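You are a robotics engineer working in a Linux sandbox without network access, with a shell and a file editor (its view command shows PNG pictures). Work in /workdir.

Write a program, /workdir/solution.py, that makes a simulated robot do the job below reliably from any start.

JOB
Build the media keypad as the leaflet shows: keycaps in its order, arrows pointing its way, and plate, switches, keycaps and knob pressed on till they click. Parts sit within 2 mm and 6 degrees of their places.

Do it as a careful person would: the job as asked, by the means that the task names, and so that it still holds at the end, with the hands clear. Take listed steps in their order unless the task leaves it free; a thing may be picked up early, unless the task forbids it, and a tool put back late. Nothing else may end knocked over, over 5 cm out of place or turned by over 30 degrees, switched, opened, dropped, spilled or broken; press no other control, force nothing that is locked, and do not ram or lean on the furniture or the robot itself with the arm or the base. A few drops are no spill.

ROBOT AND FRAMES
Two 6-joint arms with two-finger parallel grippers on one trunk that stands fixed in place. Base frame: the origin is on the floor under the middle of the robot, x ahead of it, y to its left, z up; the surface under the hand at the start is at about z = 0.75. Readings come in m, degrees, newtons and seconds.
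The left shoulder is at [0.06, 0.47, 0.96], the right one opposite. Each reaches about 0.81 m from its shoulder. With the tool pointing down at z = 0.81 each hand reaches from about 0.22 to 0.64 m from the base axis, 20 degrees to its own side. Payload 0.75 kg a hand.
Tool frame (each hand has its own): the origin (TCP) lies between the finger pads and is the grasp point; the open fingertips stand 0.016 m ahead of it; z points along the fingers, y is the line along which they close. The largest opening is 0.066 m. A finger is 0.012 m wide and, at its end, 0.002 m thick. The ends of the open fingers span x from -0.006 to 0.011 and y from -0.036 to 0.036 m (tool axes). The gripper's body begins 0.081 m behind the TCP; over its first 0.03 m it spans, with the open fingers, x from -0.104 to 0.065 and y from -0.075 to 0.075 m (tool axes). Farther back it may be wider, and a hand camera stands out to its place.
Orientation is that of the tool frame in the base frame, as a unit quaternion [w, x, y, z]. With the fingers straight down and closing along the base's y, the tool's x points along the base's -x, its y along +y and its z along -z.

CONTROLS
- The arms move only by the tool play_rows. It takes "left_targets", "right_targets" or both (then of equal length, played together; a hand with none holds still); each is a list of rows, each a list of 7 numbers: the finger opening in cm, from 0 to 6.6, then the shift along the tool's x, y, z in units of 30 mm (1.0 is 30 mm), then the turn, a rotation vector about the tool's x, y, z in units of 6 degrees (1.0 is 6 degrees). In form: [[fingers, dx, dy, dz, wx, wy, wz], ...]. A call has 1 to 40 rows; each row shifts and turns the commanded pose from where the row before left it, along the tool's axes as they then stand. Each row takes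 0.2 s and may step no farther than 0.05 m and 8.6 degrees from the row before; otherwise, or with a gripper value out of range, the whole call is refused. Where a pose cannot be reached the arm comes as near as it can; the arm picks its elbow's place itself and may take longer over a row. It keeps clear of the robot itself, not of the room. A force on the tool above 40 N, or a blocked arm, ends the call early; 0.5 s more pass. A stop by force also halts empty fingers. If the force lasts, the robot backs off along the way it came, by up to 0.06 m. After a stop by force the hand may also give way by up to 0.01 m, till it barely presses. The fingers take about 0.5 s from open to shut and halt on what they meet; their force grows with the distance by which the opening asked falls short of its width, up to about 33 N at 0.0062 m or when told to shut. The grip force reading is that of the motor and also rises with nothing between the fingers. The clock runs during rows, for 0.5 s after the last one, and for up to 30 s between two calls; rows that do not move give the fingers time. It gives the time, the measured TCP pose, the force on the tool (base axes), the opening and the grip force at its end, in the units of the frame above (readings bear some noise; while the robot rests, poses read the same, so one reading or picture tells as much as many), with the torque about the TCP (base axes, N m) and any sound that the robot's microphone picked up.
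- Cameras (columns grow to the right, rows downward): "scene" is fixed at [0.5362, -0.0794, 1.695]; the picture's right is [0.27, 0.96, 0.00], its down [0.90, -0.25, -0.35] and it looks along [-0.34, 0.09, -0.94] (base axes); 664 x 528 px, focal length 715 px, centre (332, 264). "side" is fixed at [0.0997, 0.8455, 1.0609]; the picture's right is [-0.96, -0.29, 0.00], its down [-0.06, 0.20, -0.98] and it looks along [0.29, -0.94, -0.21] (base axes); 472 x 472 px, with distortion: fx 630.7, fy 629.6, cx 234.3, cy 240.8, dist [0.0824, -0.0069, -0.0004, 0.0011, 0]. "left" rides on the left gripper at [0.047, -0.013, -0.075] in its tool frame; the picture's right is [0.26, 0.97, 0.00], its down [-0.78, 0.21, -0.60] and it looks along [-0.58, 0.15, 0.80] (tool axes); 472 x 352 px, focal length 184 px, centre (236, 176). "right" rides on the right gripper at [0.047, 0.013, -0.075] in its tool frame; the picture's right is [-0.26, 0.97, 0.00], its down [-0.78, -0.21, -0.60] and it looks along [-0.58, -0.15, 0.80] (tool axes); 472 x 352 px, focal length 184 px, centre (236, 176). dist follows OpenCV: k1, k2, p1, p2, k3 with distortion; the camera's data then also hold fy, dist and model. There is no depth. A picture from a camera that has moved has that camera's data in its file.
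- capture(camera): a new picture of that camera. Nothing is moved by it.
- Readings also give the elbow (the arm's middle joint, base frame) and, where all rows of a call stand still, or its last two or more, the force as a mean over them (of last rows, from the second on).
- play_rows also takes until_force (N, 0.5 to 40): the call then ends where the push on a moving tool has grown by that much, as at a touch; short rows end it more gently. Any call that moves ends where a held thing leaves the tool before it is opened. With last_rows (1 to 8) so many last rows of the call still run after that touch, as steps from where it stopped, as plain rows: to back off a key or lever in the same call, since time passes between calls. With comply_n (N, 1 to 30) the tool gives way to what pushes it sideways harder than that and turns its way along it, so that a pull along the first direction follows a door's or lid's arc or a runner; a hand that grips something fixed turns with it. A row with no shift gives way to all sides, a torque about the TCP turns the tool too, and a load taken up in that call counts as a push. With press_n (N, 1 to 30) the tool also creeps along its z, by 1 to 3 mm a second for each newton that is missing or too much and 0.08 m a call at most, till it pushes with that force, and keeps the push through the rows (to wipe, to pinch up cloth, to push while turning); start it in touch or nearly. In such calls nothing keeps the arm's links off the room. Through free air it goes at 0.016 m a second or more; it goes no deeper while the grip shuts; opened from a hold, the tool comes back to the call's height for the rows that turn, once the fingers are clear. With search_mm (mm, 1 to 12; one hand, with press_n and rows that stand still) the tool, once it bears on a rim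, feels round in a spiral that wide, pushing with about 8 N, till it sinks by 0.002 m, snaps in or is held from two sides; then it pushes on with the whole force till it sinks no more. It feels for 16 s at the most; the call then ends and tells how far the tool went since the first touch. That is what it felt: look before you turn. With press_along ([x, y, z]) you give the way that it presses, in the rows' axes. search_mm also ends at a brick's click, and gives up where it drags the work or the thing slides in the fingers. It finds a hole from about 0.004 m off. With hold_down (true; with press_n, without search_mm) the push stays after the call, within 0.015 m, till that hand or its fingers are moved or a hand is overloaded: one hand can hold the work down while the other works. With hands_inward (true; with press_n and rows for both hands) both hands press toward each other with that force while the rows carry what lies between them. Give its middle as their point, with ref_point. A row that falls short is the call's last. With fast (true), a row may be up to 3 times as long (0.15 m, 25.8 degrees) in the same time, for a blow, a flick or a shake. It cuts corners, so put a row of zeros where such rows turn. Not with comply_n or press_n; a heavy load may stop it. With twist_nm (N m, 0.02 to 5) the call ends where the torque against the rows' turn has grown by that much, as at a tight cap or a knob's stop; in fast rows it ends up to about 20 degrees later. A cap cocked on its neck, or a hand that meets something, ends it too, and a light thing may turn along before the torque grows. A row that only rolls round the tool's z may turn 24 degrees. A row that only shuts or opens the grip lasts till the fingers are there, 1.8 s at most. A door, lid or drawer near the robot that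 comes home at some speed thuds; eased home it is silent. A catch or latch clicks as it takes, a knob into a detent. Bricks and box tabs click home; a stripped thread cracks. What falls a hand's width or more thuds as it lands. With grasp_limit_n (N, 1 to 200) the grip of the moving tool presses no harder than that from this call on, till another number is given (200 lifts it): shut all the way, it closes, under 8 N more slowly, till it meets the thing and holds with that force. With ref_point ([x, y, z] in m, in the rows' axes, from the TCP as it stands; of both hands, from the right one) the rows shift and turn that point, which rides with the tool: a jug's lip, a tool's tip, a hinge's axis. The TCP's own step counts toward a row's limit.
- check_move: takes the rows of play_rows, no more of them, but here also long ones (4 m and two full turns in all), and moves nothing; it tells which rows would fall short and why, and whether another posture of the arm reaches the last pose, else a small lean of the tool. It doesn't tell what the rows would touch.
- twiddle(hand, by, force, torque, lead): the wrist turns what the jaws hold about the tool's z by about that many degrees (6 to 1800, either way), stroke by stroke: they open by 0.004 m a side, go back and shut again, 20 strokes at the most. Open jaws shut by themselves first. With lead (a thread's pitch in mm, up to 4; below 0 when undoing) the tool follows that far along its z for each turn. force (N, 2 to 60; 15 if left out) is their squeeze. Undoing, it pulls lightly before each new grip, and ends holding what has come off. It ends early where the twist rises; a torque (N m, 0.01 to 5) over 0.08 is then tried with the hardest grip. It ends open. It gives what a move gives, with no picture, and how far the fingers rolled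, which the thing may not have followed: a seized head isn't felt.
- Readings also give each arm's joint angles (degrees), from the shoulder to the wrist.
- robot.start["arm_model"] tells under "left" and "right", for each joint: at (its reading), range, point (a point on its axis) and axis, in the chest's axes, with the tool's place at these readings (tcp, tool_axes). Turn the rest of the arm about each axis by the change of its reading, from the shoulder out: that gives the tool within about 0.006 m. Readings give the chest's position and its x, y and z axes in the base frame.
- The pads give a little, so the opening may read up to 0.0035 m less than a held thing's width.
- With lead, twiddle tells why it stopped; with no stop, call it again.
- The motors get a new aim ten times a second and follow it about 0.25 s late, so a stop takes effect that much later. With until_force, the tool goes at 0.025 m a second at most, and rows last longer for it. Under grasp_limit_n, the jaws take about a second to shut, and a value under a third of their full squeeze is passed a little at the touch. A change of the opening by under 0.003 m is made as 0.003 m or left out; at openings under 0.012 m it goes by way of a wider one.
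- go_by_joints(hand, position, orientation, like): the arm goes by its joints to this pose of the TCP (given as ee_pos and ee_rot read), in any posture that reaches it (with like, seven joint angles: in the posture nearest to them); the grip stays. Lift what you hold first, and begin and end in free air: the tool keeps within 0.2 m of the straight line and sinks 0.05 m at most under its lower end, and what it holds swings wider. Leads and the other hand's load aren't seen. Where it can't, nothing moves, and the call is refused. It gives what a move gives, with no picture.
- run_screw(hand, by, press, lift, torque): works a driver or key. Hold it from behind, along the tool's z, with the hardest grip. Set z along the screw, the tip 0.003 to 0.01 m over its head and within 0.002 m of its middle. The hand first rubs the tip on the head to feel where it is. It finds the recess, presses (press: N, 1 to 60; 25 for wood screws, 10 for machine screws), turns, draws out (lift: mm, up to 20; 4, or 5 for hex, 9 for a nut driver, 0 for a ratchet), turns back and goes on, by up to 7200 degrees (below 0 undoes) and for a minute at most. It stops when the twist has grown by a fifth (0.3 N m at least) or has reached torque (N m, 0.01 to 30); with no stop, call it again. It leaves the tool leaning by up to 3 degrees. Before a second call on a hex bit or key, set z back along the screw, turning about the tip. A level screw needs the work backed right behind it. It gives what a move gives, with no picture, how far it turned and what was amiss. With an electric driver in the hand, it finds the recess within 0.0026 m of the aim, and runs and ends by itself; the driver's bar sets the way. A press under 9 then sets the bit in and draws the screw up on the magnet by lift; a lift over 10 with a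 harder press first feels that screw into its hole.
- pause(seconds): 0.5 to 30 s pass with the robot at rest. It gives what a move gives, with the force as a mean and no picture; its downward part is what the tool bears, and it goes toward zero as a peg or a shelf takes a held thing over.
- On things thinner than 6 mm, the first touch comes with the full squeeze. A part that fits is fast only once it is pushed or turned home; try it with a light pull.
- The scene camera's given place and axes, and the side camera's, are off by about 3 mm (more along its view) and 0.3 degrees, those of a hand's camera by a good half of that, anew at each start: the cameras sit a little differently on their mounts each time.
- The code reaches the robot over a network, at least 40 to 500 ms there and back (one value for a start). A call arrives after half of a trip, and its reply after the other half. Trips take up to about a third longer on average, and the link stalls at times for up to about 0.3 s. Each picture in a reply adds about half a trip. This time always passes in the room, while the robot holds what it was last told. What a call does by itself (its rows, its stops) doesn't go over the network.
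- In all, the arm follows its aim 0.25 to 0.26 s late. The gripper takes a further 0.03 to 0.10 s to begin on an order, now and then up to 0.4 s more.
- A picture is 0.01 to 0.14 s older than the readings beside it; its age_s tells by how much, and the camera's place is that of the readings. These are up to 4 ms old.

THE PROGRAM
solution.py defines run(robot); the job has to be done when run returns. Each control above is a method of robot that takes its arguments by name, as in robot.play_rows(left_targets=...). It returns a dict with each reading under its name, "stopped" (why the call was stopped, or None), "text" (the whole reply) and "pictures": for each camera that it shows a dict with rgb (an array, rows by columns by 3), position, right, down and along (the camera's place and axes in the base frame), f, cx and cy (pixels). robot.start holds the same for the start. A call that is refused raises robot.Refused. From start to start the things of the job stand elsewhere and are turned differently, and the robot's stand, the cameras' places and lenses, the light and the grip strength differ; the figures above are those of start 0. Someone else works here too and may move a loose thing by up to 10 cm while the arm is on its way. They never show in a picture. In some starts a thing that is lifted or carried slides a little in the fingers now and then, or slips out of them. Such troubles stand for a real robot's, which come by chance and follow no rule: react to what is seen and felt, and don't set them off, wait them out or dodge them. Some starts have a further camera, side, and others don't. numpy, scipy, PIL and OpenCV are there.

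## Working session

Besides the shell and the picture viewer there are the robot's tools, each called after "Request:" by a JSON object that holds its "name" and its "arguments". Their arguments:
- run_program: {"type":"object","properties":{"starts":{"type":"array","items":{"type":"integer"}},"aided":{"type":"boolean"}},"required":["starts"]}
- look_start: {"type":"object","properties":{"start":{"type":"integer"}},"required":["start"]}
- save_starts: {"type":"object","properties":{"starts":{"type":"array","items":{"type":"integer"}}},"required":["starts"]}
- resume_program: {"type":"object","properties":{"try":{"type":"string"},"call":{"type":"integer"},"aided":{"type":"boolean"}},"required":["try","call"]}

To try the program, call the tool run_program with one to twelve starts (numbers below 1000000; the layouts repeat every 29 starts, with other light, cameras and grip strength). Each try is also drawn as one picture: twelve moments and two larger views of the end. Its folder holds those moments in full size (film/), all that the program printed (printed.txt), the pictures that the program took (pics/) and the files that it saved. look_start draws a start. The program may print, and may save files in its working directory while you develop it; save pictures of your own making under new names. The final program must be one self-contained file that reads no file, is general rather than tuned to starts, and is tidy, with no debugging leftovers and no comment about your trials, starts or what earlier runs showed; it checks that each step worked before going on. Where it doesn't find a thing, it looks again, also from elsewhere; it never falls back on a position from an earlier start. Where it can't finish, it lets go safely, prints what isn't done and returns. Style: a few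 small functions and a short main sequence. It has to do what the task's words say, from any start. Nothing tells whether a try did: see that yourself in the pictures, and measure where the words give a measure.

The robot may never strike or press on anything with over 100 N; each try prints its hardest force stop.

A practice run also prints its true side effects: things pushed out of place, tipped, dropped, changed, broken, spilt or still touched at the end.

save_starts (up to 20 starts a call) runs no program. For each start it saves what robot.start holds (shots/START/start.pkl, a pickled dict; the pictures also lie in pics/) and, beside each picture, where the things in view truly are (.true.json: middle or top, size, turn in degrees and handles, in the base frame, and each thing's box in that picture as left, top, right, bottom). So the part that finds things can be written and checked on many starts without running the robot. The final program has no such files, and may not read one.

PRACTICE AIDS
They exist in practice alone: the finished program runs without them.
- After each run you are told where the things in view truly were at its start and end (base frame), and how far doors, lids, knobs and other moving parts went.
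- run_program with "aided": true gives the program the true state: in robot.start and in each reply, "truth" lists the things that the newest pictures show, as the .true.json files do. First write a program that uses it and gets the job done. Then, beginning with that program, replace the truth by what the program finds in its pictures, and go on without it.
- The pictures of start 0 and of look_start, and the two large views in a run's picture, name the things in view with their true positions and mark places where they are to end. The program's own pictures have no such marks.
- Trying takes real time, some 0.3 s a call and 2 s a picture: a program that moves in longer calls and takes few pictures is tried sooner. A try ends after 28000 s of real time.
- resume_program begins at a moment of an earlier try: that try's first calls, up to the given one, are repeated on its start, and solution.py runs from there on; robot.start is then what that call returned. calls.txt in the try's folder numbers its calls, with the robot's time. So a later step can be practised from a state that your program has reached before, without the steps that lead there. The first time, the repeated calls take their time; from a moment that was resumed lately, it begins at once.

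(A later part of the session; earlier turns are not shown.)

```bash
cd /workdir && ls && wc -l src/*.py && cat src/a_base.py src/b_shapes.py
```

```text
bak
exp
pics
runs
shots
solution.py
src
start0
tmp
tools
  105 src/a_base.py
  145 src/b_shapes.py
  113 src/c_view.py
  150 src/d_arm.py
   69 src/e_room.py
   77 src/f_bench.py
   23 src/g_cal.py
  136 src/h_parts.py
  130 src/i_bench.py
  102 src/j_plan.py
  131 src/k_handle.py
  148 src/l_build.py
 1329 total
import itertools
from dataclasses import dataclass

import cv2
import numpy as np
from scipy.spatial.transform import Rotation

cv2.setNumThreads(1)

MM = 0.001
DEG = np.pi / 180
X, Y, Z = np.eye(3)
MAT_Z = 0.761
TABLE_Z = 0.750


class Trouble(Exception):
    """A step did not work."""


# ---------------------------------------------------------------- geometry

def unit(v):
    return v / (np.linalg.norm(v, axis=-1, keepdims=True) + 1e-12)


def turn(vector):
    """The 4x4 rotation (or a stack of them) for a rotation vector."""
    vector = np.asarray(vector, float)
    pose = np.tile(np.eye(4), vector.shape[:-1] + (1, 1))
    pose[..., :3, :3] = Rotation.from_rotvec(vector.reshape(-1, 3)).as_matrix().reshape(vector.shape + (3,))
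    return pose


def shift(vector):
    vector = np.asarray(vector, float)
    pose = np.tile(np.eye(4), vector.shape[:-1] + (1, 1))
    pose[..., :3, 3] = vector
    return pose


def about(axis, angle):
    return turn(np.multiply.outer(angle, axis))


def flat(x, y, z, yaw):
    return shift([x, y, z]) @ about(Z, yaw)


def nudge(six):
    return shift(six[:3]) @ turn(six[3:])


def moved_to(pose, point):
    pose = np.array(pose)
    pose[..., :3, 3] = point
    return pose


def raised(pose, height):
    return shift(height * MM * Z) @ pose


def backed(pose, distance):
    return pose @ shift(-distance * MM * Z)


inv = np.linalg.inv


def rotate(pose, vectors):
    return vectors @ np.swapaxes(pose[..., :3, :3], -1, -2)


def carry(pose, points):
    points = np.asarray(points, float)
    return rotate(pose, points) + (pose[..., None, :3, 3] if points.ndim > 1 else pose[..., :3, 3])


def rotation_vector(pose):
    return Rotation.from_matrix(pose[..., :3, :3]).as_rotvec()


def yaw_of(pose):
    return np.arctan2(pose[1, 0], pose[0, 0])


def tilt_of(pose):
    return np.arccos(np.clip(pose[..., 2, 2], -1, 1))


def wrap(angle, period=2 * np.pi):
    return (angle + period / 2) % period - period / 2


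def gap(a, b):
    """Distance in the plane of the table."""
    return np.linalg.norm(np.asarray(a)[..., :2] - np.asarray(b)[..., :2], axis=-1)


def pointing_down(point, yaw, lean=0.0):
    """A tool pose; it leans about the line along which the fingers close."""
    return shift(point) @ about(Z, yaw) @ about(Y, np.pi + np.asarray(lean))


# ---------------------------------------------------------------- shapes (sizes in mm)

def oblong(length, width=None, x=0.0, y=0.0):
    return np.array([[-1, -1], [1, -1], [1, 1], [-1, 1]]) * [length / 2, (width or length) / 2] + [x, y]


def disc(diameter, x=0.0, y=0.0, corners=20):
    angles = np.arange(corners) * 2 * np.pi / corners
    return diameter / 2 * np.c_[np.cos(angles), np.sin(angles)] + [x, y]


def at_height(outline, z):
    return np.c_[outline, np.full(len(outline), z)] * MM


def edge(a, b, spacing, normal=Z, other=None, smooth=False):
    """Rows of point, direction, the normals of both faces, and whether it shows only as a contour."""
    count = max(1, round(np.linalg.norm(b - a) / (spacing * MM)))
    points = a + np.outer((np.arange(count) + 1) / (count + 1), b - a)
    rest = np.r_[unit(b - a), normal, normal if other is None else other, smooth]
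    return np.c_[points, np.tile(rest, (count, 1))]


def rim(outline, z, spacing=3, normal=Z):
    corners = at_height(outline, z)
    return np.vstack([edge(a, b, spacing, normal) for a, b in zip(corners, np.roll(corners, -1, 0))])


def solid(lower, z0, upper, z1, spacing=3, smooth=False):
    """The edges of a convex body between two outlines."""
    low, high = at_height(lower, z0), at_height(upper, z1)
    faces = unit(np.cross(np.roll(low, -1, 0) - low, high - low))
    return np.vstack([rows for i in range(len(low)) for rows in (
        edge(low[i - 1], low[i], spacing, faces[i - 1], -Z), edge(high[i - 1], high[i], spacing, faces[i - 1], Z),
        edge(low[i], high[i], spacing, faces[i - 1], faces[i], smooth))])


def finger_edges(side):
    """The outline of one open fingertip, as the hand camera sees it."""
    ends = np.array([(15.5, 50.4, -20), (8.3, 34.8, 15.7), (8.3, 33, 15.7), (-1.5, 33, 15.7), (-14.1, 36.4, -20)])
    ends = ends * [1, side, 1] * MM
    return np.vstack([edge(ends[i], ends[i + 1], spacing, -Z) for i, spacing in ((0, 3), (2, 1.5), (3, 3))])


FINGER_EDGES = np.vstack([finger_edges(-1), finger_edges(1)])
MAT_EDGES = rim(oblong(582, 202), 0, 6)
RACK_EDGES = np.vstack([rim(oblong(190, 28, 165, -55), 6.2, 5)]
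                       + [rim(oblong(14.6, x=165 + 36 * i, y=-55), 6.2, 4) for i in range(-2, 3)])
KEY_X, KNOB_X = -16 + 19.05 * np.arange(-2, 3), 52
PIN_HOLES = [disc(4.3, x, corners=8) for x in (-73, 73)]
CASE_EDGES = np.vstack([rim(oblong(159.5, 45.5), 13.4)]
                       + [rim(disc(5.3, x, y, 10), 19.2) for x in (-30, 30) for y in (-14, 14)])
CIRCUIT_EDGES = np.vstack([rim(outline, 1.6) for outline in [oblong(154.3, 40.2)] + PIN_HOLES]
                          + [rim(oblong(*size, x), 1.6, 2) for x in KEY_X for size in ((3.2, 2.6), (12.7, 12.7), (15.3, 15.3))]
                          + [solid(oblong(12, x=KNOB_X), 1.6, oblong(12, x=KNOB_X), 8, 2)])
PLATE_EDGES = np.vstack([rim(outline, 5, 2.5) for outline in [oblong(160.3, 46.3), disc(17.8, KNOB_X)] + PIN_HOLES
                         + [oblong(14.05, x=x) for x in KEY_X]])

# Colours as (log red/green, log blue/green), measured from neutral grey.
MINT, WOOD, PLYWOOD = np.array([[-0.2, -0.06], [0.09, -0.24], [0.26, -0.42]])
HUES = dict(blue=(-0.45, 0.5), green=(-0.62, -0.5), yellow=(0.2, -0.95), red=(0.9, -0.05), orange=(0.68, -0.34))
PAINTS = list(HUES) + ["white", "black", "ground"]


def within(outline, points):
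    sides, offsets = np.roll(outline, -1, 0) - outline, points[:, None, :2] - outline
    return (sides[:, 0] * offsets[..., 1] >= sides[:, 1] * offsets[..., 0]).all(1)


def face(outline, z, up, paint, marks=(), spacing=1.0):
    """Rows of point, normal times area and paint for a level face that bears marks (outline, paint)."""
    grid = np.stack(np.meshgrid(*[np.arange(-11.5, 12) * spacing] * 2), -1).reshape(-1, 2)
    grid = grid[within(outline, grid)]
    paints = np.full(len(grid), PAINTS.index(paint))
    for shape, ink in marks:
        paints[within(shape, grid)] = PAINTS.index(ink)
    return np.c_[at_height(grid, z), np.tile(up * Z * spacing ** 2, (len(grid), 1)), paints]


def walls(lower, z0, upper, z1, paint):
    """Rows like those of `face`, for the walls between two outlines."""
    low, high, rows = at_height(lower, z0), at_height(upper, z1), []
    for i in range(len(low)):
        along, up = (low[i] - low[i - 1] + high[i] - high[i - 1]) / 2 / MM, (high[i] - low[i]) / MM
        counts = [int(np.linalg.norm(side) / 1.3) + 1 for side in (along, up)]
        for u, v in itertools.product(*[(np.arange(count) + 0.5) / count for count in counts]):
            point = (1 - v) * (u * low[i] + (1 - u) * low[i - 1]) + v * (u * high[i] + (1 - u) * high[i - 1])
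            rows.append([*point, *np.cross(along, up) / np.prod(counts), PAINTS.index(paint)])
    return np.array(rows)


def arrow(back, tip, half):
    return np.array([[back, -half], [tip, 0], [back, half]])[::1 if tip > back else -1]


@dataclass(eq=False)
class Kind:
    """A kind of small part. Its frame lies in the middle of its underside, with x toward the knob's end."""
    name: str
    edges: np.ndarray
    skin: np.ndarray
    corners: np.ndarray
    width: float
    middle: float           # the height of its middle
    rests: tuple            # the tilts at which it lies still
    turns: int              # in how many ways it fits its place
    hold: float             # the height of the fingertips on it when it is fitted
    entry: float            # how far above its seat it meets the keypad
    seat: float             # the height of its seat over the underside of the plate


def keycap(colour, ink, symbol, turns):
    body = oblong(18.1), 0, oblong(15.6), 9
    skin = [walls(*body, colour), face(body[0], 0, -1, colour), face(body[2], 9, 1, colour, [(mark, ink) for mark in symbol])]
    edges = [solid(*body, 1.5), rim(oblong(16), 0, 2.5, -Z), rim(disc(5.5, corners=8), 1, 1, -Z)]
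    return Kind(colour + " keycap", np.vstack(edges + [rim(mark, 9, 1.5) for mark in symbol]), np.vstack(skin),
                np.vstack([at_height(*body[:2]), at_height(*body[2:])]), 18, 4.5, (0, 98, 180), turns, 2, 4.5, 10.5)


def key_switch():
    base, top, stem = (oblong(12.6), 0, oblong(14.6), 5), (oblong(15.6), 5.2, oblong(13.2), 11.7), (oblong(4), 11.7, oblong(4), 15)
    edges = [solid(*top, 1.5), rim(oblong(6.2), 11.8, 1.5), rim(base[0], 0, 1.5, -Z)]
    skin = [walls(*base, "black"), face(base[0], 0, -1, "black"), walls(*top, "white"), walls(*stem, "orange"),
            face(top[2], 11.7, 1, "white", [(oblong(6.2), "orange")])]
    corners = [at_height(*level) for level in (base[:2], top[:2], top[2:], (disc(4.2, corners=4), 15))]
    return Kind("switch", np.vstack(edges), np.vstack(skin), np.vstack(corners), 15.6, 7,
                (0, 73, 104, 146), 4, 7, 5, 0)


def knob():
    body = disc(22), 0, disc(22.1), 15.7
    skin = [walls(*body, "yellow"), face(body[0], 0, -1, "yellow", spacing=1.5), face(body[2], 15.7, 1, "yellow", spacing=1.5)]
    return Kind("knob", np.vstack([solid(*body, 1.8, True), rim(disc(6.5, corners=10), 0, 1, -Z)]), np.vstack(skin),
                np.vstack([at_height(*body[:2]), at_height(*body[2:])]), 22, 8, (0, 90, 180), 24, 5, 13, 6)


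SWITCH, KNOB = key_switch(), knob()
KEYCAPS = [keycap("blue", "white", [arrow(5.2, 0, 4.3), arrow(0, -5.2, 4.3)], 1),
           keycap("green", "white", [arrow(-3.5, 4.7, 4.6)], 1),
           keycap("yellow", "black", [arrow(-5.2, 0, 4.3), arrow(0, 5.2, 4.3)], 1),
           keycap("white", "black", [oblong(7.2)], 4),
           keycap("red", "white", [disc(8)], 4)]
KINDS = [SWITCH, *KEYCAPS, KNOB]
```

```bash
cd /workdir && cat src/c_view.py src/d_arm.py
```

```text
# ---------------------------------------------------------------- pictures

def camera_pose(picture):
    axes = np.array([picture["right"], picture["down"], picture["along"]]).T
    return shift(picture["position"]) @ turn(Rotation.from_matrix(axes).as_rotvec())


class View:
    """A picture with its camera's pose; convex bodies in `blockers` (camera frame) hide parts of it."""

    def __init__(self, picture, pose=None, blockers=()):
        self.pose = camera_pose(picture) if pose is None else pose
        self.focal, self.centre = picture["f"], np.array([picture["cx"], picture["cy"]])
        self.image = cv2.GaussianBlur(picture["rgb"].astype(np.float32), (0, 0), 0.6)
        self.open = np.zeros(self.image.shape[:2], np.float32)
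        self.open[3:-3, 3:-3] = 1
        for corners in blockers:
            self.hide(corners)

    def hide(self, corners):
        hull = cv2.convexHull(self.pixels(corners).clip(-9000, 9000).astype(np.int32))
        cv2.fillConvexPoly(self.open, hull, 0)
        cv2.polylines(self.open, [hull], True, 0, 3)

    def pixels(self, points):
        return self.centre + self.focal * points[..., :2] / np.maximum(points[..., 2:], 4 * MM)

    def project(self, points):
        return self.pixels(carry(inv(self.pose), points))

    def hits(self, pixels, z):
        """Where the rays through these pixels meet the level z."""
        rays = rotate(self.pose, np.insert((pixels - self.centre) / self.focal, 2, 1, axis=-1))
        return self.pose[:3, 3] + rays * (z - self.pose[2, 3]) / np.minimum(rays[..., 2:], -0.01)


def sample(image, pixels):
    grid = pixels.reshape(-1, pixels.shape[-2], 2).astype(np.float32) - 0.5
    parts = [cv2.remap(image, grid[i:i + 30000], None, cv2.INTER_LINEAR) for i in range(0, len(grid), 30000)]
    return np.concatenate(parts).reshape(pixels.shape[:-1] + image.shape[2:])


def any_contrast(change):
    return np.linalg.norm(change, axis=-1)


def onto_mat(change):
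    return 3 * np.maximum(change @ [1, -1, 0], 0)


def seen_edges(view, edges, placed):
    """The edge points that face the camera and are not hidden, with their pixels and normals."""
    points = carry(placed, edges[:, :3])
    one, other = [(rotate(placed, edges[:, i:i + 3]) * unit(points)).sum(1) < -0.02 for i in (6, 9)]
    pixels = view.pixels(points)
    along = unit(view.pixels(points + 0.1 * MM * rotate(placed, edges[:, 3:6])) - pixels)
    keep = np.where(edges[:, 12] > 0, one ^ other, one | other) & (sample(view.open, pixels) > 0.99)
    keep = np.flatnonzero(keep)[np.unique(pixels[keep] // 2.5 @ [1, 1000], return_index=True)[1]]
    return edges[keep, :3], pixels[keep], along[keep] @ [[0, 1], [-1, 0]]


def nearest_edges(view, pixels, normals, reach, contrast):
    """How far along each normal the picture has an edge, and how clear (0 to 1) that edge is."""
    steps = np.arange(-reach - 1, reach + 1.01, 0.5)
    line = pixels[:, None] + steps[:, None] * normals[:, None]
    side = 0.7 * (normals @ [[0, 1], [-1, 0]])[:, None]
    profile = (sample(view.image, line + side) + sample(view.image, line - side)) / 2
    slope = contrast(profile[:, 2:] - profile[:, :-2])
    steps = steps[2:-2]
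    before, here, after = slope[:, :-2], slope[:, 1:-1], slope[:, 2:]
    clear = np.tanh(5 * here / (profile[:, 2:-2].mean(2) + 20)) * (here >= np.maximum(before, after))
    clear *= sample(view.open, line[:, 2:-2]) > 0.5
    best = np.arange(len(pixels)), np.argmax(clear * np.exp(-1.2 * (steps / reach) ** 2), 1)
    bend = np.minimum(before[best] - 2 * here[best] + after[best], -1e-6)
    return steps[best[1]] + np.clip((before[best] - after[best]) / bend, -1, 1) / 4, clear[best] ** 2


def align(sights, place, spread, reaches, start=None):
    """Finds the numbers x (near zero, within about `spread`) that lay model edges on picture edges.

    `sights` lists (view, edges); place(x) gives each one's model-to-camera transform.
    Returns x and the share of the visible edge points that found their edge.
    """
    spread = np.asarray(spread, float)
    x = np.zeros(len(spread)) if start is None else np.array(start)
    for reach in reaches:
        placed = np.array([place(x + step) for step in np.vstack([0 * x, np.diag(spread) * 1e-4])])
        rows = [np.zeros((0, len(x) + 2))]
        for i, (view, edges) in enumerate(sights):
            points, pixels, normals = seen_edges(view, edges, placed[0, i])
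            if len(points):
                contrast = onto_mat if edges is MAT_EDGES else any_contrast
                slopes = ((view.pixels(carry(placed[1:, i], points)) - pixels) * normals).sum(2).T / 1e-4
                rows.append(np.column_stack([slopes, *nearest_edges(view, pixels, normals, reach, contrast)]))
        rows = np.vstack(rows)
        slopes, offsets, clear, change = rows[:, :-2], rows[:, -2], rows[:, -1], 0 * x
        for _ in range(5):
            miss = offsets - slopes @ change
            weighted = slopes.T * clear / (1 + (miss / (0.25 * reach + 0.2)) ** 2) ** 2 / (0.25 * reach + 0.2) ** 2
            change = np.linalg.solve(weighted @ slopes + np.eye(len(x)), weighted @ offsets - x / spread)
        x = x + change * spread
    return x, (clear * np.exp(-(miss / 0.8) ** 2)).sum() / (len(miss) + 10)


def refine(views, edges, guess, spread, reaches=(8, 6, 4, 3, 2, 1.5), frame=None):
    """The pose near `guess` at which the edges fit the pictures; `spread` is in mm and degrees along `frame`."""
    frame = guess if frame is None else frame
    nudged = lambda x: frame @ nudge(x) @ inv(frame) @ guess
    x, quality = align([(view, edges) for view in views], lambda x: [inv(view.pose) @ nudged(x) for view in views],
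                       np.multiply(spread, [MM, MM, MM, DEG, DEG, DEG]), reaches)
    return nudged(x), quality


# ---------------------------------------------------------------- the arms

UPPER_ARM, FOREARM, HAND = np.array([0.0595, 0, 0.3]), 0.3, 0.1997
TIP = 16 * MM
LOWEST = np.array([-170, -100, 28, -120, 14, -170]) * DEG
HIGHEST = np.array([170, 66, 170, 120, 122, 170]) * DEG
STIFFNESS = np.array([43, 265, 227, 10.4, 37.1, 10.4])
FINGERTIP = np.array([3.5, 0, 16]) * MM
ERROR_SPREAD = np.r_[np.array([1, 1, 1, 2.5, 2.5, 3]) * DEG, [2 * MM] * 3, [0.15 * DEG] * 3, 6 * MM, 6 * MM, 2 * MM]


def finger_corners(side, width):
    """The corners of one finger in the tool frame."""
    profile = [(-1.5, 0, 16), (8.5, 0, 16), (-1.5, 2.5, 16), (8.5, 2.5, 16), (-22, 5, -40), (31, 5, -36),
               (-20, 31, -42), (21, 28, -38), (-22, 5, -80), (24, 5, -80), (-22, 33, -80), (33, 33, -55)]
    return (np.array(profile) * MM + [0, width / 2, 0]) * [1, side, 1]


def rows_needed(poses):
    """Into how many rows the way through these evenly spaced poses has to be split."""
    steps = inv(poses[:-1]) @ poses[1:]
    sizes = np.linalg.norm(steps[:, :3, 3], axis=1) / (45 * MM), np.linalg.norm(rotation_vector(steps), axis=1) / (8 * DEG)
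    return int(np.max(sizes) * len(steps)) + 1


class Arm:
    """One arm. Its poses are true ones: the readings corrected by the errors that `calibrate` finds."""

    def __init__(self, robot, side):
        self.robot, self.side = robot, side
        model = robot.start["arm_model"][side]
        self.shoulder = np.add(model["point"][1], robot.start["chest position"])
        self.handed = np.sign(model["axis"][0][2])
        self.error = np.zeros(15)           # joint offsets, camera mount, shift against the board
        self.lead = np.array([[-0.35, -1.8, -1.0, -0.1, -0.15, -0.25], [0.4, -0.4, 0, 0.1, 0.1, 0.2]]) * DEG
        self.read(robot.start)
        self.aim, self.grip, self.clicks = self.joints.copy(), self.width, 0
        self.mount = inv(self.forward(self.joints)) @ camera_pose(robot.start["pictures"][side])

    def forward(self, q):
        a = np.moveaxis(q, -1, 0)
        return (shift(self.shoulder) @ about(Z, a[0]) @ about(Y, a[1]) @ shift(UPPER_ARM) @ about(Y, a[2])
                @ shift(FOREARM * Z) @ about(Z, a[3]) @ about(Y, a[4]) @ shift(HAND * Z) @ about(Z, a[5]))

    def inverse(self, pose):
        x, y, z = np.moveaxis(pose[..., :3, 3] - HAND * pose[..., :3, 2] - self.shoulder, -1, 0)
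        upper, crank = np.linalg.norm(UPPER_ARM), np.arctan2(UPPER_ARM[0], UPPER_ARM[2])
        bend = np.arccos(np.clip((x * x + y * y + z * z - upper ** 2 - FOREARM ** 2) / (2 * upper * FOREARM), -1, 1))
        swing = np.arctan2(y, x)
        pitch = np.arctan2(np.hypot(x, y), z) - np.arctan2(FOREARM * np.sin(bend), upper + FOREARM * np.cos(bend))
        wrist = about(Y, -pitch - bend) @ about(Z, -swing) @ pose
        return np.stack([swing, pitch - crank, bend + crank, np.arctan2(wrist[..., 1, 2], wrist[..., 0, 2]),
                         tilt_of(wrist), np.arctan2(wrist[..., 2, 1], -wrist[..., 2, 0])], -1)

    def true_pose(self, q, error=None):
        error = self.error if error is None else error
        return shift(error[12:]) @ self.forward(q + error[:6])

    def true_mount(self, error=None):
        error = self.error if error is None else error
        return shift(error[6:9]) @ self.mount @ turn(error[9:12])

    def joints_for(self, pose):
        return self.inverse(shift(-self.error[12:]) @ pose) - self.error[:6]

    def reaches(self, pose):
        q = self.joints_for(pose)
        return ((q > LOWEST) & (q < HIGHEST)).all(-1)

    @property
    def pose(self):
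        return self.true_pose(self.joints)

    def read(self, reply):
        w, *xyz = reply[self.side + "_ee_rot"]
        self.joints = self.inverse(shift(reply[self.side + "_ee_pos"]) @ turn(Rotation.from_quat([*xyz, w]).as_rotvec()))
        self.width, self.force = reply[self.side + "_width"], np.array(reply[self.side + "_wrist_force"])
        self.reply = reply

    def snap(self):
        """A picture of the hand camera, and the joints at which it was taken."""
        picture = self.robot.capture(camera=self.side)["pictures"][self.side]
        return picture, self.joints

    def view(self, picture, q):
        fingers = [carry(inv(self.true_mount()), finger_corners(side, self.width)) for side in (-1, 1)]
        return View(picture, self.true_pose(q) @ self.true_mount(), fingers)

    def look(self):
        return self.view(*self.snap())

    def swing(self, q):
        """Goes to these joint angles, all joints together."""
        aim = q + self.lead.mean(0)
        pose, d = self.forward(aim), aim / DEG * [self.handed, 1, 1, self.handed, 1, self.handed]
        *xyz, w = Rotation.from_matrix(pose[:3, :3]).as_quat()
        self.read(self.robot.go_by_joints(hand=self.side, position=pose[:3, 3].tolist(), orientation=[w, *xyz],
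                                          like=[*d[:2], 0, *d[2:]]))
        self.aim = aim

    def play(self, aims, **options):
        """Plays rows through these joint aims, with more rows between those that lie far apart."""
        path = [self.aim]
        for aim in aims:
            path += list(np.linspace(path[-1], aim, rows_needed(self.forward(np.linspace(path[-1], aim, 9))) + 1)[1:])
        for first in range(0, len(path) - 1, 40):
            poses = self.forward(np.array(path[first:first + 41]))
            steps = inv(poses[:-1]) @ poses[1:]
            rows = np.c_[np.full(len(steps), self.grip * 100), steps[:, :3, 3] / 0.03, rotation_vector(steps) / (6 * DEG)]
            self.read(self.robot.play_rows(**{self.side + "_targets": rows.tolist()}, **options))
            self.aim = self.joints.copy() if self.reply["stopped"] else path[first + len(steps)]
            self.clicks += any(sound in self.reply["text"] for sound in ("snap", "click"))
            if self.reply["stopped"]:
                break

    def slide(self, goal, step=15 * MM, touching=False, **options):
        """Goes straight to the goal. Each joint is aimed ahead by what friction and weight take from it."""
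        start = self.pose
        swivel, way = rotation_vector(goal @ inv(start)), goal[:3, 3] - start[:3, 3]
        count = int(np.clip(np.ceil(max(np.linalg.norm(way) / step, np.linalg.norm(swivel) / (6 * DEG))), 1, 39))
        share = np.linspace(0, 1, count + 1)[:, None]
        path = self.joints_for(moved_to(turn(share * swivel) @ start, start[:3, 3] + share * way))
        sense = np.clip(np.diff(path, axis=0) * count / (0.1 * DEG), -1, 1)
        aims = path[1:] + self.lead.mean(0) + sense * np.diff(self.lead, axis=0) / 2
        before = self.joints
        self.play(aims, **options)
        if not (touching or self.reply["stopped"]):
            for row, sign in enumerate((-1, 1)):
                driven = sign * sense[-1] > 0.99
                miss = np.clip(path[-1] - self.joints, -0.5 * DEG, 0.5 * DEG)
                self.lead[row] += driven * np.where(sign * (self.joints - before) > 0.05 * DEG, 0.5, 0.8) * miss

    def settle(self, goal, within=0.7 * MM, tries=5):
        for _ in range(tries):
            miss = goal[:3, 3] - self.pose[:3, 3]
            if np.linalg.norm(miss * [1, 1, 0.6]) < within and np.linalg.norm(rotation_vector(goal @ inv(self.pose))) < DEG:
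                break
            self.slide(goal)

    def push(self, rest, force, rows=4):
        """Aims the soft joints past `rest` so that the fingertips press straight down with this force."""
        tips = carry(self.true_pose(rest + np.vstack([np.zeros(6), np.eye(6) * 1e-4])), FINGERTIP)
        aim = rest + self.lead.mean(0) - force * (tips[1:, 2] - tips[0, 2]) / 1e-4 / STIFFNESS
        self.play(np.linspace(self.aim, aim, rows + 1)[1:])

    def set_grip(self, width, **options):
        self.grip = width
        self.play([self.aim], **options)
```

```bash
cd /workdir && cat src/e_room.py src/f_bench.py src/g_cal.py
```

```text
# ---------------------------------------------------------------- keeping clear of things

MARGINS = np.array([-2, 0, 1, 2, 3, 5, 8, 12])
LEAFLET_LEAN = 27 * DEG


def along_outline(outline, spacing):
    return np.vstack([np.linspace(a, b, int(np.linalg.norm(b - a) / spacing) + 1, endpoint=False)
                      for a, b in zip(outline, np.roll(outline, -1, 0))])


def hand_points(width):
    """Points all over a hand whose fingers stand `width` apart; those of its body lie a little outside it."""
    layers = []
    for z in (16, 12, 8, 4, 0, -7, -14, -22, -31, -40, -60):
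        back, front, thick = [np.interp(z, (-40, -20, 16), sizes) for sizes in ((-22, -14, -1.5), (31, 16, 8.5), (31, 18, 2))]
        layers += [(oblong(front - back, thick, (front + back) / 2, side * (width / MM + thick) / 2), z, 9 - z / 2)
                   for side in (-1, 1)]
    for outline, levels in ((oblong(58, 158), (-77, -102)), (oblong(28, 56, 55), (-66, -92)),
                            (oblong(60, 70, -78), (-91, -138)), (disc(100, corners=12), (-130, -170, -220))):
        layers += [(outline, z, 16) for z in levels]
    return np.vstack([at_height(along_outline(outline, max(spacing, 5)), z) for outline, z, spacing in layers])


class Relief:
    """How high things stand around the board, with their outlines widened by each of MARGINS (mm)."""

    ORIGIN = np.array([450, 600])

    def __init__(self, board, leaflet, blocks):
        self.to_board = inv(board)
        x, y = np.meshgrid(np.arange(-450, 600) * MM, np.arange(-600, 400) * MM)
        (ax, ay, _, a), (bx, by, _, b) = (inv(leaflet) @ board)[:2]
        behind, beside = bx * x + by * y + b, abs(ax * x + ay * y + a)
        height = (TABLE_Z + (beside < 0.215) * np.clip(behind / np.tan(LEAFLET_LEAN), 0, 0.27)).astype(np.float32)
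        for pose, outline, top in blocks:
            cover = np.zeros(height.shape, np.uint8)
            cv2.fillConvexPoly(cover, self.cells(carry(pose, at_height(outline, 0))), 1)
            np.maximum(height, pose[2, 3] + top * MM, out=height, where=cover > 0)
        self.heights = {margin: (cv2.dilate if margin > 0 else cv2.erode)(height, cv2.getStructuringElement(
            cv2.MORPH_ELLIPSE if margin < 5 else cv2.MORPH_RECT, (2 * abs(margin) + 1,) * 2)) for margin in MARGINS}

    def cells(self, points):
        return (carry(self.to_board, points)[..., :2] / MM + self.ORIGIN + 0.5).astype(np.int32)

    def tops(self, points, margins):
        column, row = np.moveaxis(self.cells(points).clip(0, [1049, 999]), -1, 0)
        return [self.heights[margin].take(row * 1050 + column) for margin in margins]

    def room(self, points):
        """The widest margin that each set of points keeps, or -9 where it runs into something."""
        return np.r_[-9, MARGINS][sum((points[..., 2] > top).all(-1) for top in self.tops(points, MARGINS))]


def travel(arm, goal, relief, load=np.zeros((0, 3))):
    """Takes the hand and its `load` (points in the tool frame) to the goal, as low as is safe."""
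    points, routes = np.vstack([hand_points(arm.grip), load]), []
    for rise, pull in ((0, 0), (15, 0), (35, 0), (35, 40), (70, 20), (70, 90), (120, 60), (120, 150)):
        raised = [shift(rise * MM * Z + pull * MM * unit(arm.shoulder - pose[:3, 3])) @ pose for pose in (arm.pose, goal)]
        stops = np.clip([arm.joints, *arm.joints_for(np.array(raised + [goal]))], LOWEST, HIGHEST)
        path = np.vstack([np.linspace(a, b, count) for a, b, count in zip(stops, stops[1:], (5, 30, 5))])
        rooms = [relief.room(carry(arm.true_pose(path), points) - sag * MM * Z) for sag in (2, 12)]
        routes.append((np.sum((12 - np.array(rooms)) ** 2 * [[4], [1]]) + rise + pull, rise, stops))
    _, rise, stops = min(routes, key=lambda route: route[0])
    arm.play(stops[1 if rise else 3:] + arm.lead.mean(0))
    if arm.reply["stopped"]:
        raise Trouble(f"the {arm.side} hand was stopped on its way: {arm.reply['stopped']}")


# ---------------------------------------------------------------- finding the board and calibrating

def top_view(view, image, frame, half, pixel):
    """The plane z = 0 of `frame` as seen from above, and the frame's x, y of each of its pixels."""
    grid = np.stack(np.meshgrid(*[np.arange(-h, h, pixel) for h in half]), -1)
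    pixels = view.project(carry(frame, np.insert(grid, 2, 0, axis=-1).reshape(-1, 3))).reshape(grid.shape)
    return sample(image * view.open, pixels), grid


def find_board(view):
    """The pose of the project board: its x runs to the robot's right, its y away from the robot."""
    found, (red, green, _) = [], np.moveaxis(view.image, -1, 0)
    for yaw in np.arange(-110, -69, 2) * DEG:
        frame = flat(0.4, 0.1, MAT_Z, yaw)
        mint, grid = top_view(view, np.clip((green - red) / (green + 40), -0.2, 0.2), frame, (0.65, 0.4), 3 * MM)
        pattern = np.pad(np.pad(np.zeros((55, 182), np.float32), 6, constant_values=1), 6, constant_values=-0.9)
        _, best, _, (column, row) = cv2.minMaxLoc(cv2.filter2D(mint, -1, pattern, borderType=cv2.BORDER_CONSTANT))
        found.append((best, frame @ shift([*grid[row, column], 0])))
    guess = max(found, key=lambda item: item[0])[1]
    place = lambda x: [inv(view.pose) @ guess @ flat(x[0], x[1], 0, x[2])]
    x, _ = align([(view, MAT_EDGES)], place, [0.01, 0.01, 2 * DEG], (6, 4, 2))
    x, quality = align([(view, MAT_EDGES), (view, RACK_EDGES)], lambda x: place(x) * 2, [0.01, 0.01, 2 * DEG], (2, 1.5), x)
    return guess @ flat(x[0], x[1], 0, x[2]), quality


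def find_leaflet(view, board):
    """The pose of the middle of the leaflet's foot, at the height of the mat."""
    x, y = np.array([(x, 0) for x in range(-200, 201, 5)] + [(x, y) for x in (-210, 210) for y in range(5, 60, 3)]).T
    border = np.c_[x, y * np.sin(LEAFLET_LEAN), y * np.cos(LEAFLET_LEAN) - 11] * MM
    inward = np.where((y > 0)[:, None], -np.sign(x)[:, None] * X, Y) * 2 * MM
    dx, dy, yaw = np.mgrid[-24:25:3, -12:13, -4:4.1:0.5].reshape(3, -1)
    poses = board @ shift(np.c_[dx, dy + 132, 0 * dx] * MM) @ about(Z, yaw * DEG)
    bluish = np.log((view.image[..., 2] + 5) / (view.image[..., 0] + 5))
    step = sample(bluish, view.project(carry(poses, border + inward))) - sample(bluish, view.project(carry(poses, border - inward)))
    return poses[np.argmax(step.clip(-0.3, 0.3).sum(1) - np.hypot(dx, 3 * dy) / 30)]


def find_oblongs(view, board, count=4):
    """Rough poses of the likeliest things of the keypad's size on the mat."""
    found = []
    for yaw in np.arange(0, 180, 3) * DEG:
        frame = board @ flat(0, 0, 13 * MM, yaw)
        image, grid = top_view(view, view.cover, frame, (0.33, 0.33), 3 * MM)
        fit = 2.4 * cv2.blur(image, (53, 15)) - 2 * cv2.blur(image, (59, 21))
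        fit *= (abs(grid @ about(Z, yaw)[:2, :2].T) < [0.29, 0.11]).all(-1)
        found += [(fit[peak], frame @ shift([*grid[peak], -13 * MM])) for peak in peaks(fit, 5, 0.2)]
    poses, axis = [], np.outer(np.arange(-60, 61, 10) * MM, X)
    for _, pose in sorted(found, key=lambda item: -item[0]):
        if all(gap(carry(pose, axis)[:, None], carry(other, axis)).min() > 28 * MM for other in poses):
            poses.append(pose)
    return poses[:count]


def peaks(image, radius, least):
    return list(zip(*np.nonzero((image >= cv2.dilate(image, np.ones((2 * radius + 1,) * 2))) & (image > least))))


def fit_errors(arm, shots, board, marks):
    """Finds the arm's errors from hand-camera pictures of its fingertips, the board and `marks` (edges, rough pose)."""
    views, joints = [arm.view(*shot) for shot in shots], np.array([q for _, q in shots])
    fingers = View(dict(shots[0][0], rgb=np.percentile([picture["rgb"] for picture, _ in shots], 80, axis=0)))
    marks = [(MAT_EDGES, board), (RACK_EDGES, board)] + marks
    spread = np.r_[ERROR_SPREAD, [0] * 6, [3 * MM, 3 * MM, DEG] * (len(marks) - 2)]
    sights = [(fingers, FINGER_EDGES)] + [(view, edges) for edges, _ in marks for view in views]

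    def place(x):
        cameras = inv(arm.true_pose(joints, x[:15]) @ arm.true_mount(x[:15]))
        poses = [pose @ flat(dx, dy, 0, yaw) for (_, pose), (dx, dy, yaw) in zip(marks, x[15:].reshape(-1, 3))]
        return np.concatenate([[inv(arm.true_mount(x[:15]))]] + [cameras @ pose for pose in poses])

    x = np.zeros(len(spread))
    for count, reaches in ((1, (12, 9, 6, 4, 2)), (1 + len(views), (35, 30, 25, 18, 12, 8, 5)),
                           (len(sights), (10, 7, 5, 4, 3, 2, 2, 1.5))):
        x, quality = align(sights[:count], place, spread + 1e-9, reaches, x)
    return x[:15], quality


def parking(arm):
    return pointing_down([0.24, np.sign(arm.shoulder[1]) * 0.47, 1.0], 0)


def calibrate(arm, board, marks):
    """Looks at the board from several sides and learns how the arm's readings are off."""
    side, shots = np.sign(arm.shoulder[1]), []
    stops = [(200, -70, 150, 0, 0), (180, -30, 110, -60, 20), (180, -30, 100, 60, -10), (70, -60, 120, 50, 15),
             (70, -40, 100, -50, -10), (0, -70, 150, 0, 25), (0, -20, 100, 70, 0), (-80, -50, 110, -30, 10),
             (130, -50, 90, -85, 0), (130, -40, 130, 20, -15)]
    for along, across, height, yaw, lean in stops:
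        point = carry(board, np.array([-side * (along + 40 * (side < 0)), across, height]) * MM)
        out = (point - arm.shoulder) * [1, 1, 0]
        point -= unit(out) * max(0, np.linalg.norm(out) - 0.53)
        point[0] = np.clip(point[0], 0.26, 1)
        goal = pointing_down(point, np.arctan2(out[1], out[0]) + yaw * DEG, -lean * DEG)
        if arm.reaches(goal):
            arm.swing(arm.joints_for(goal))
            shots.append(arm.snap())
    arm.error, quality = fit_errors(arm, shots, board, marks)
    return quality, shots
```

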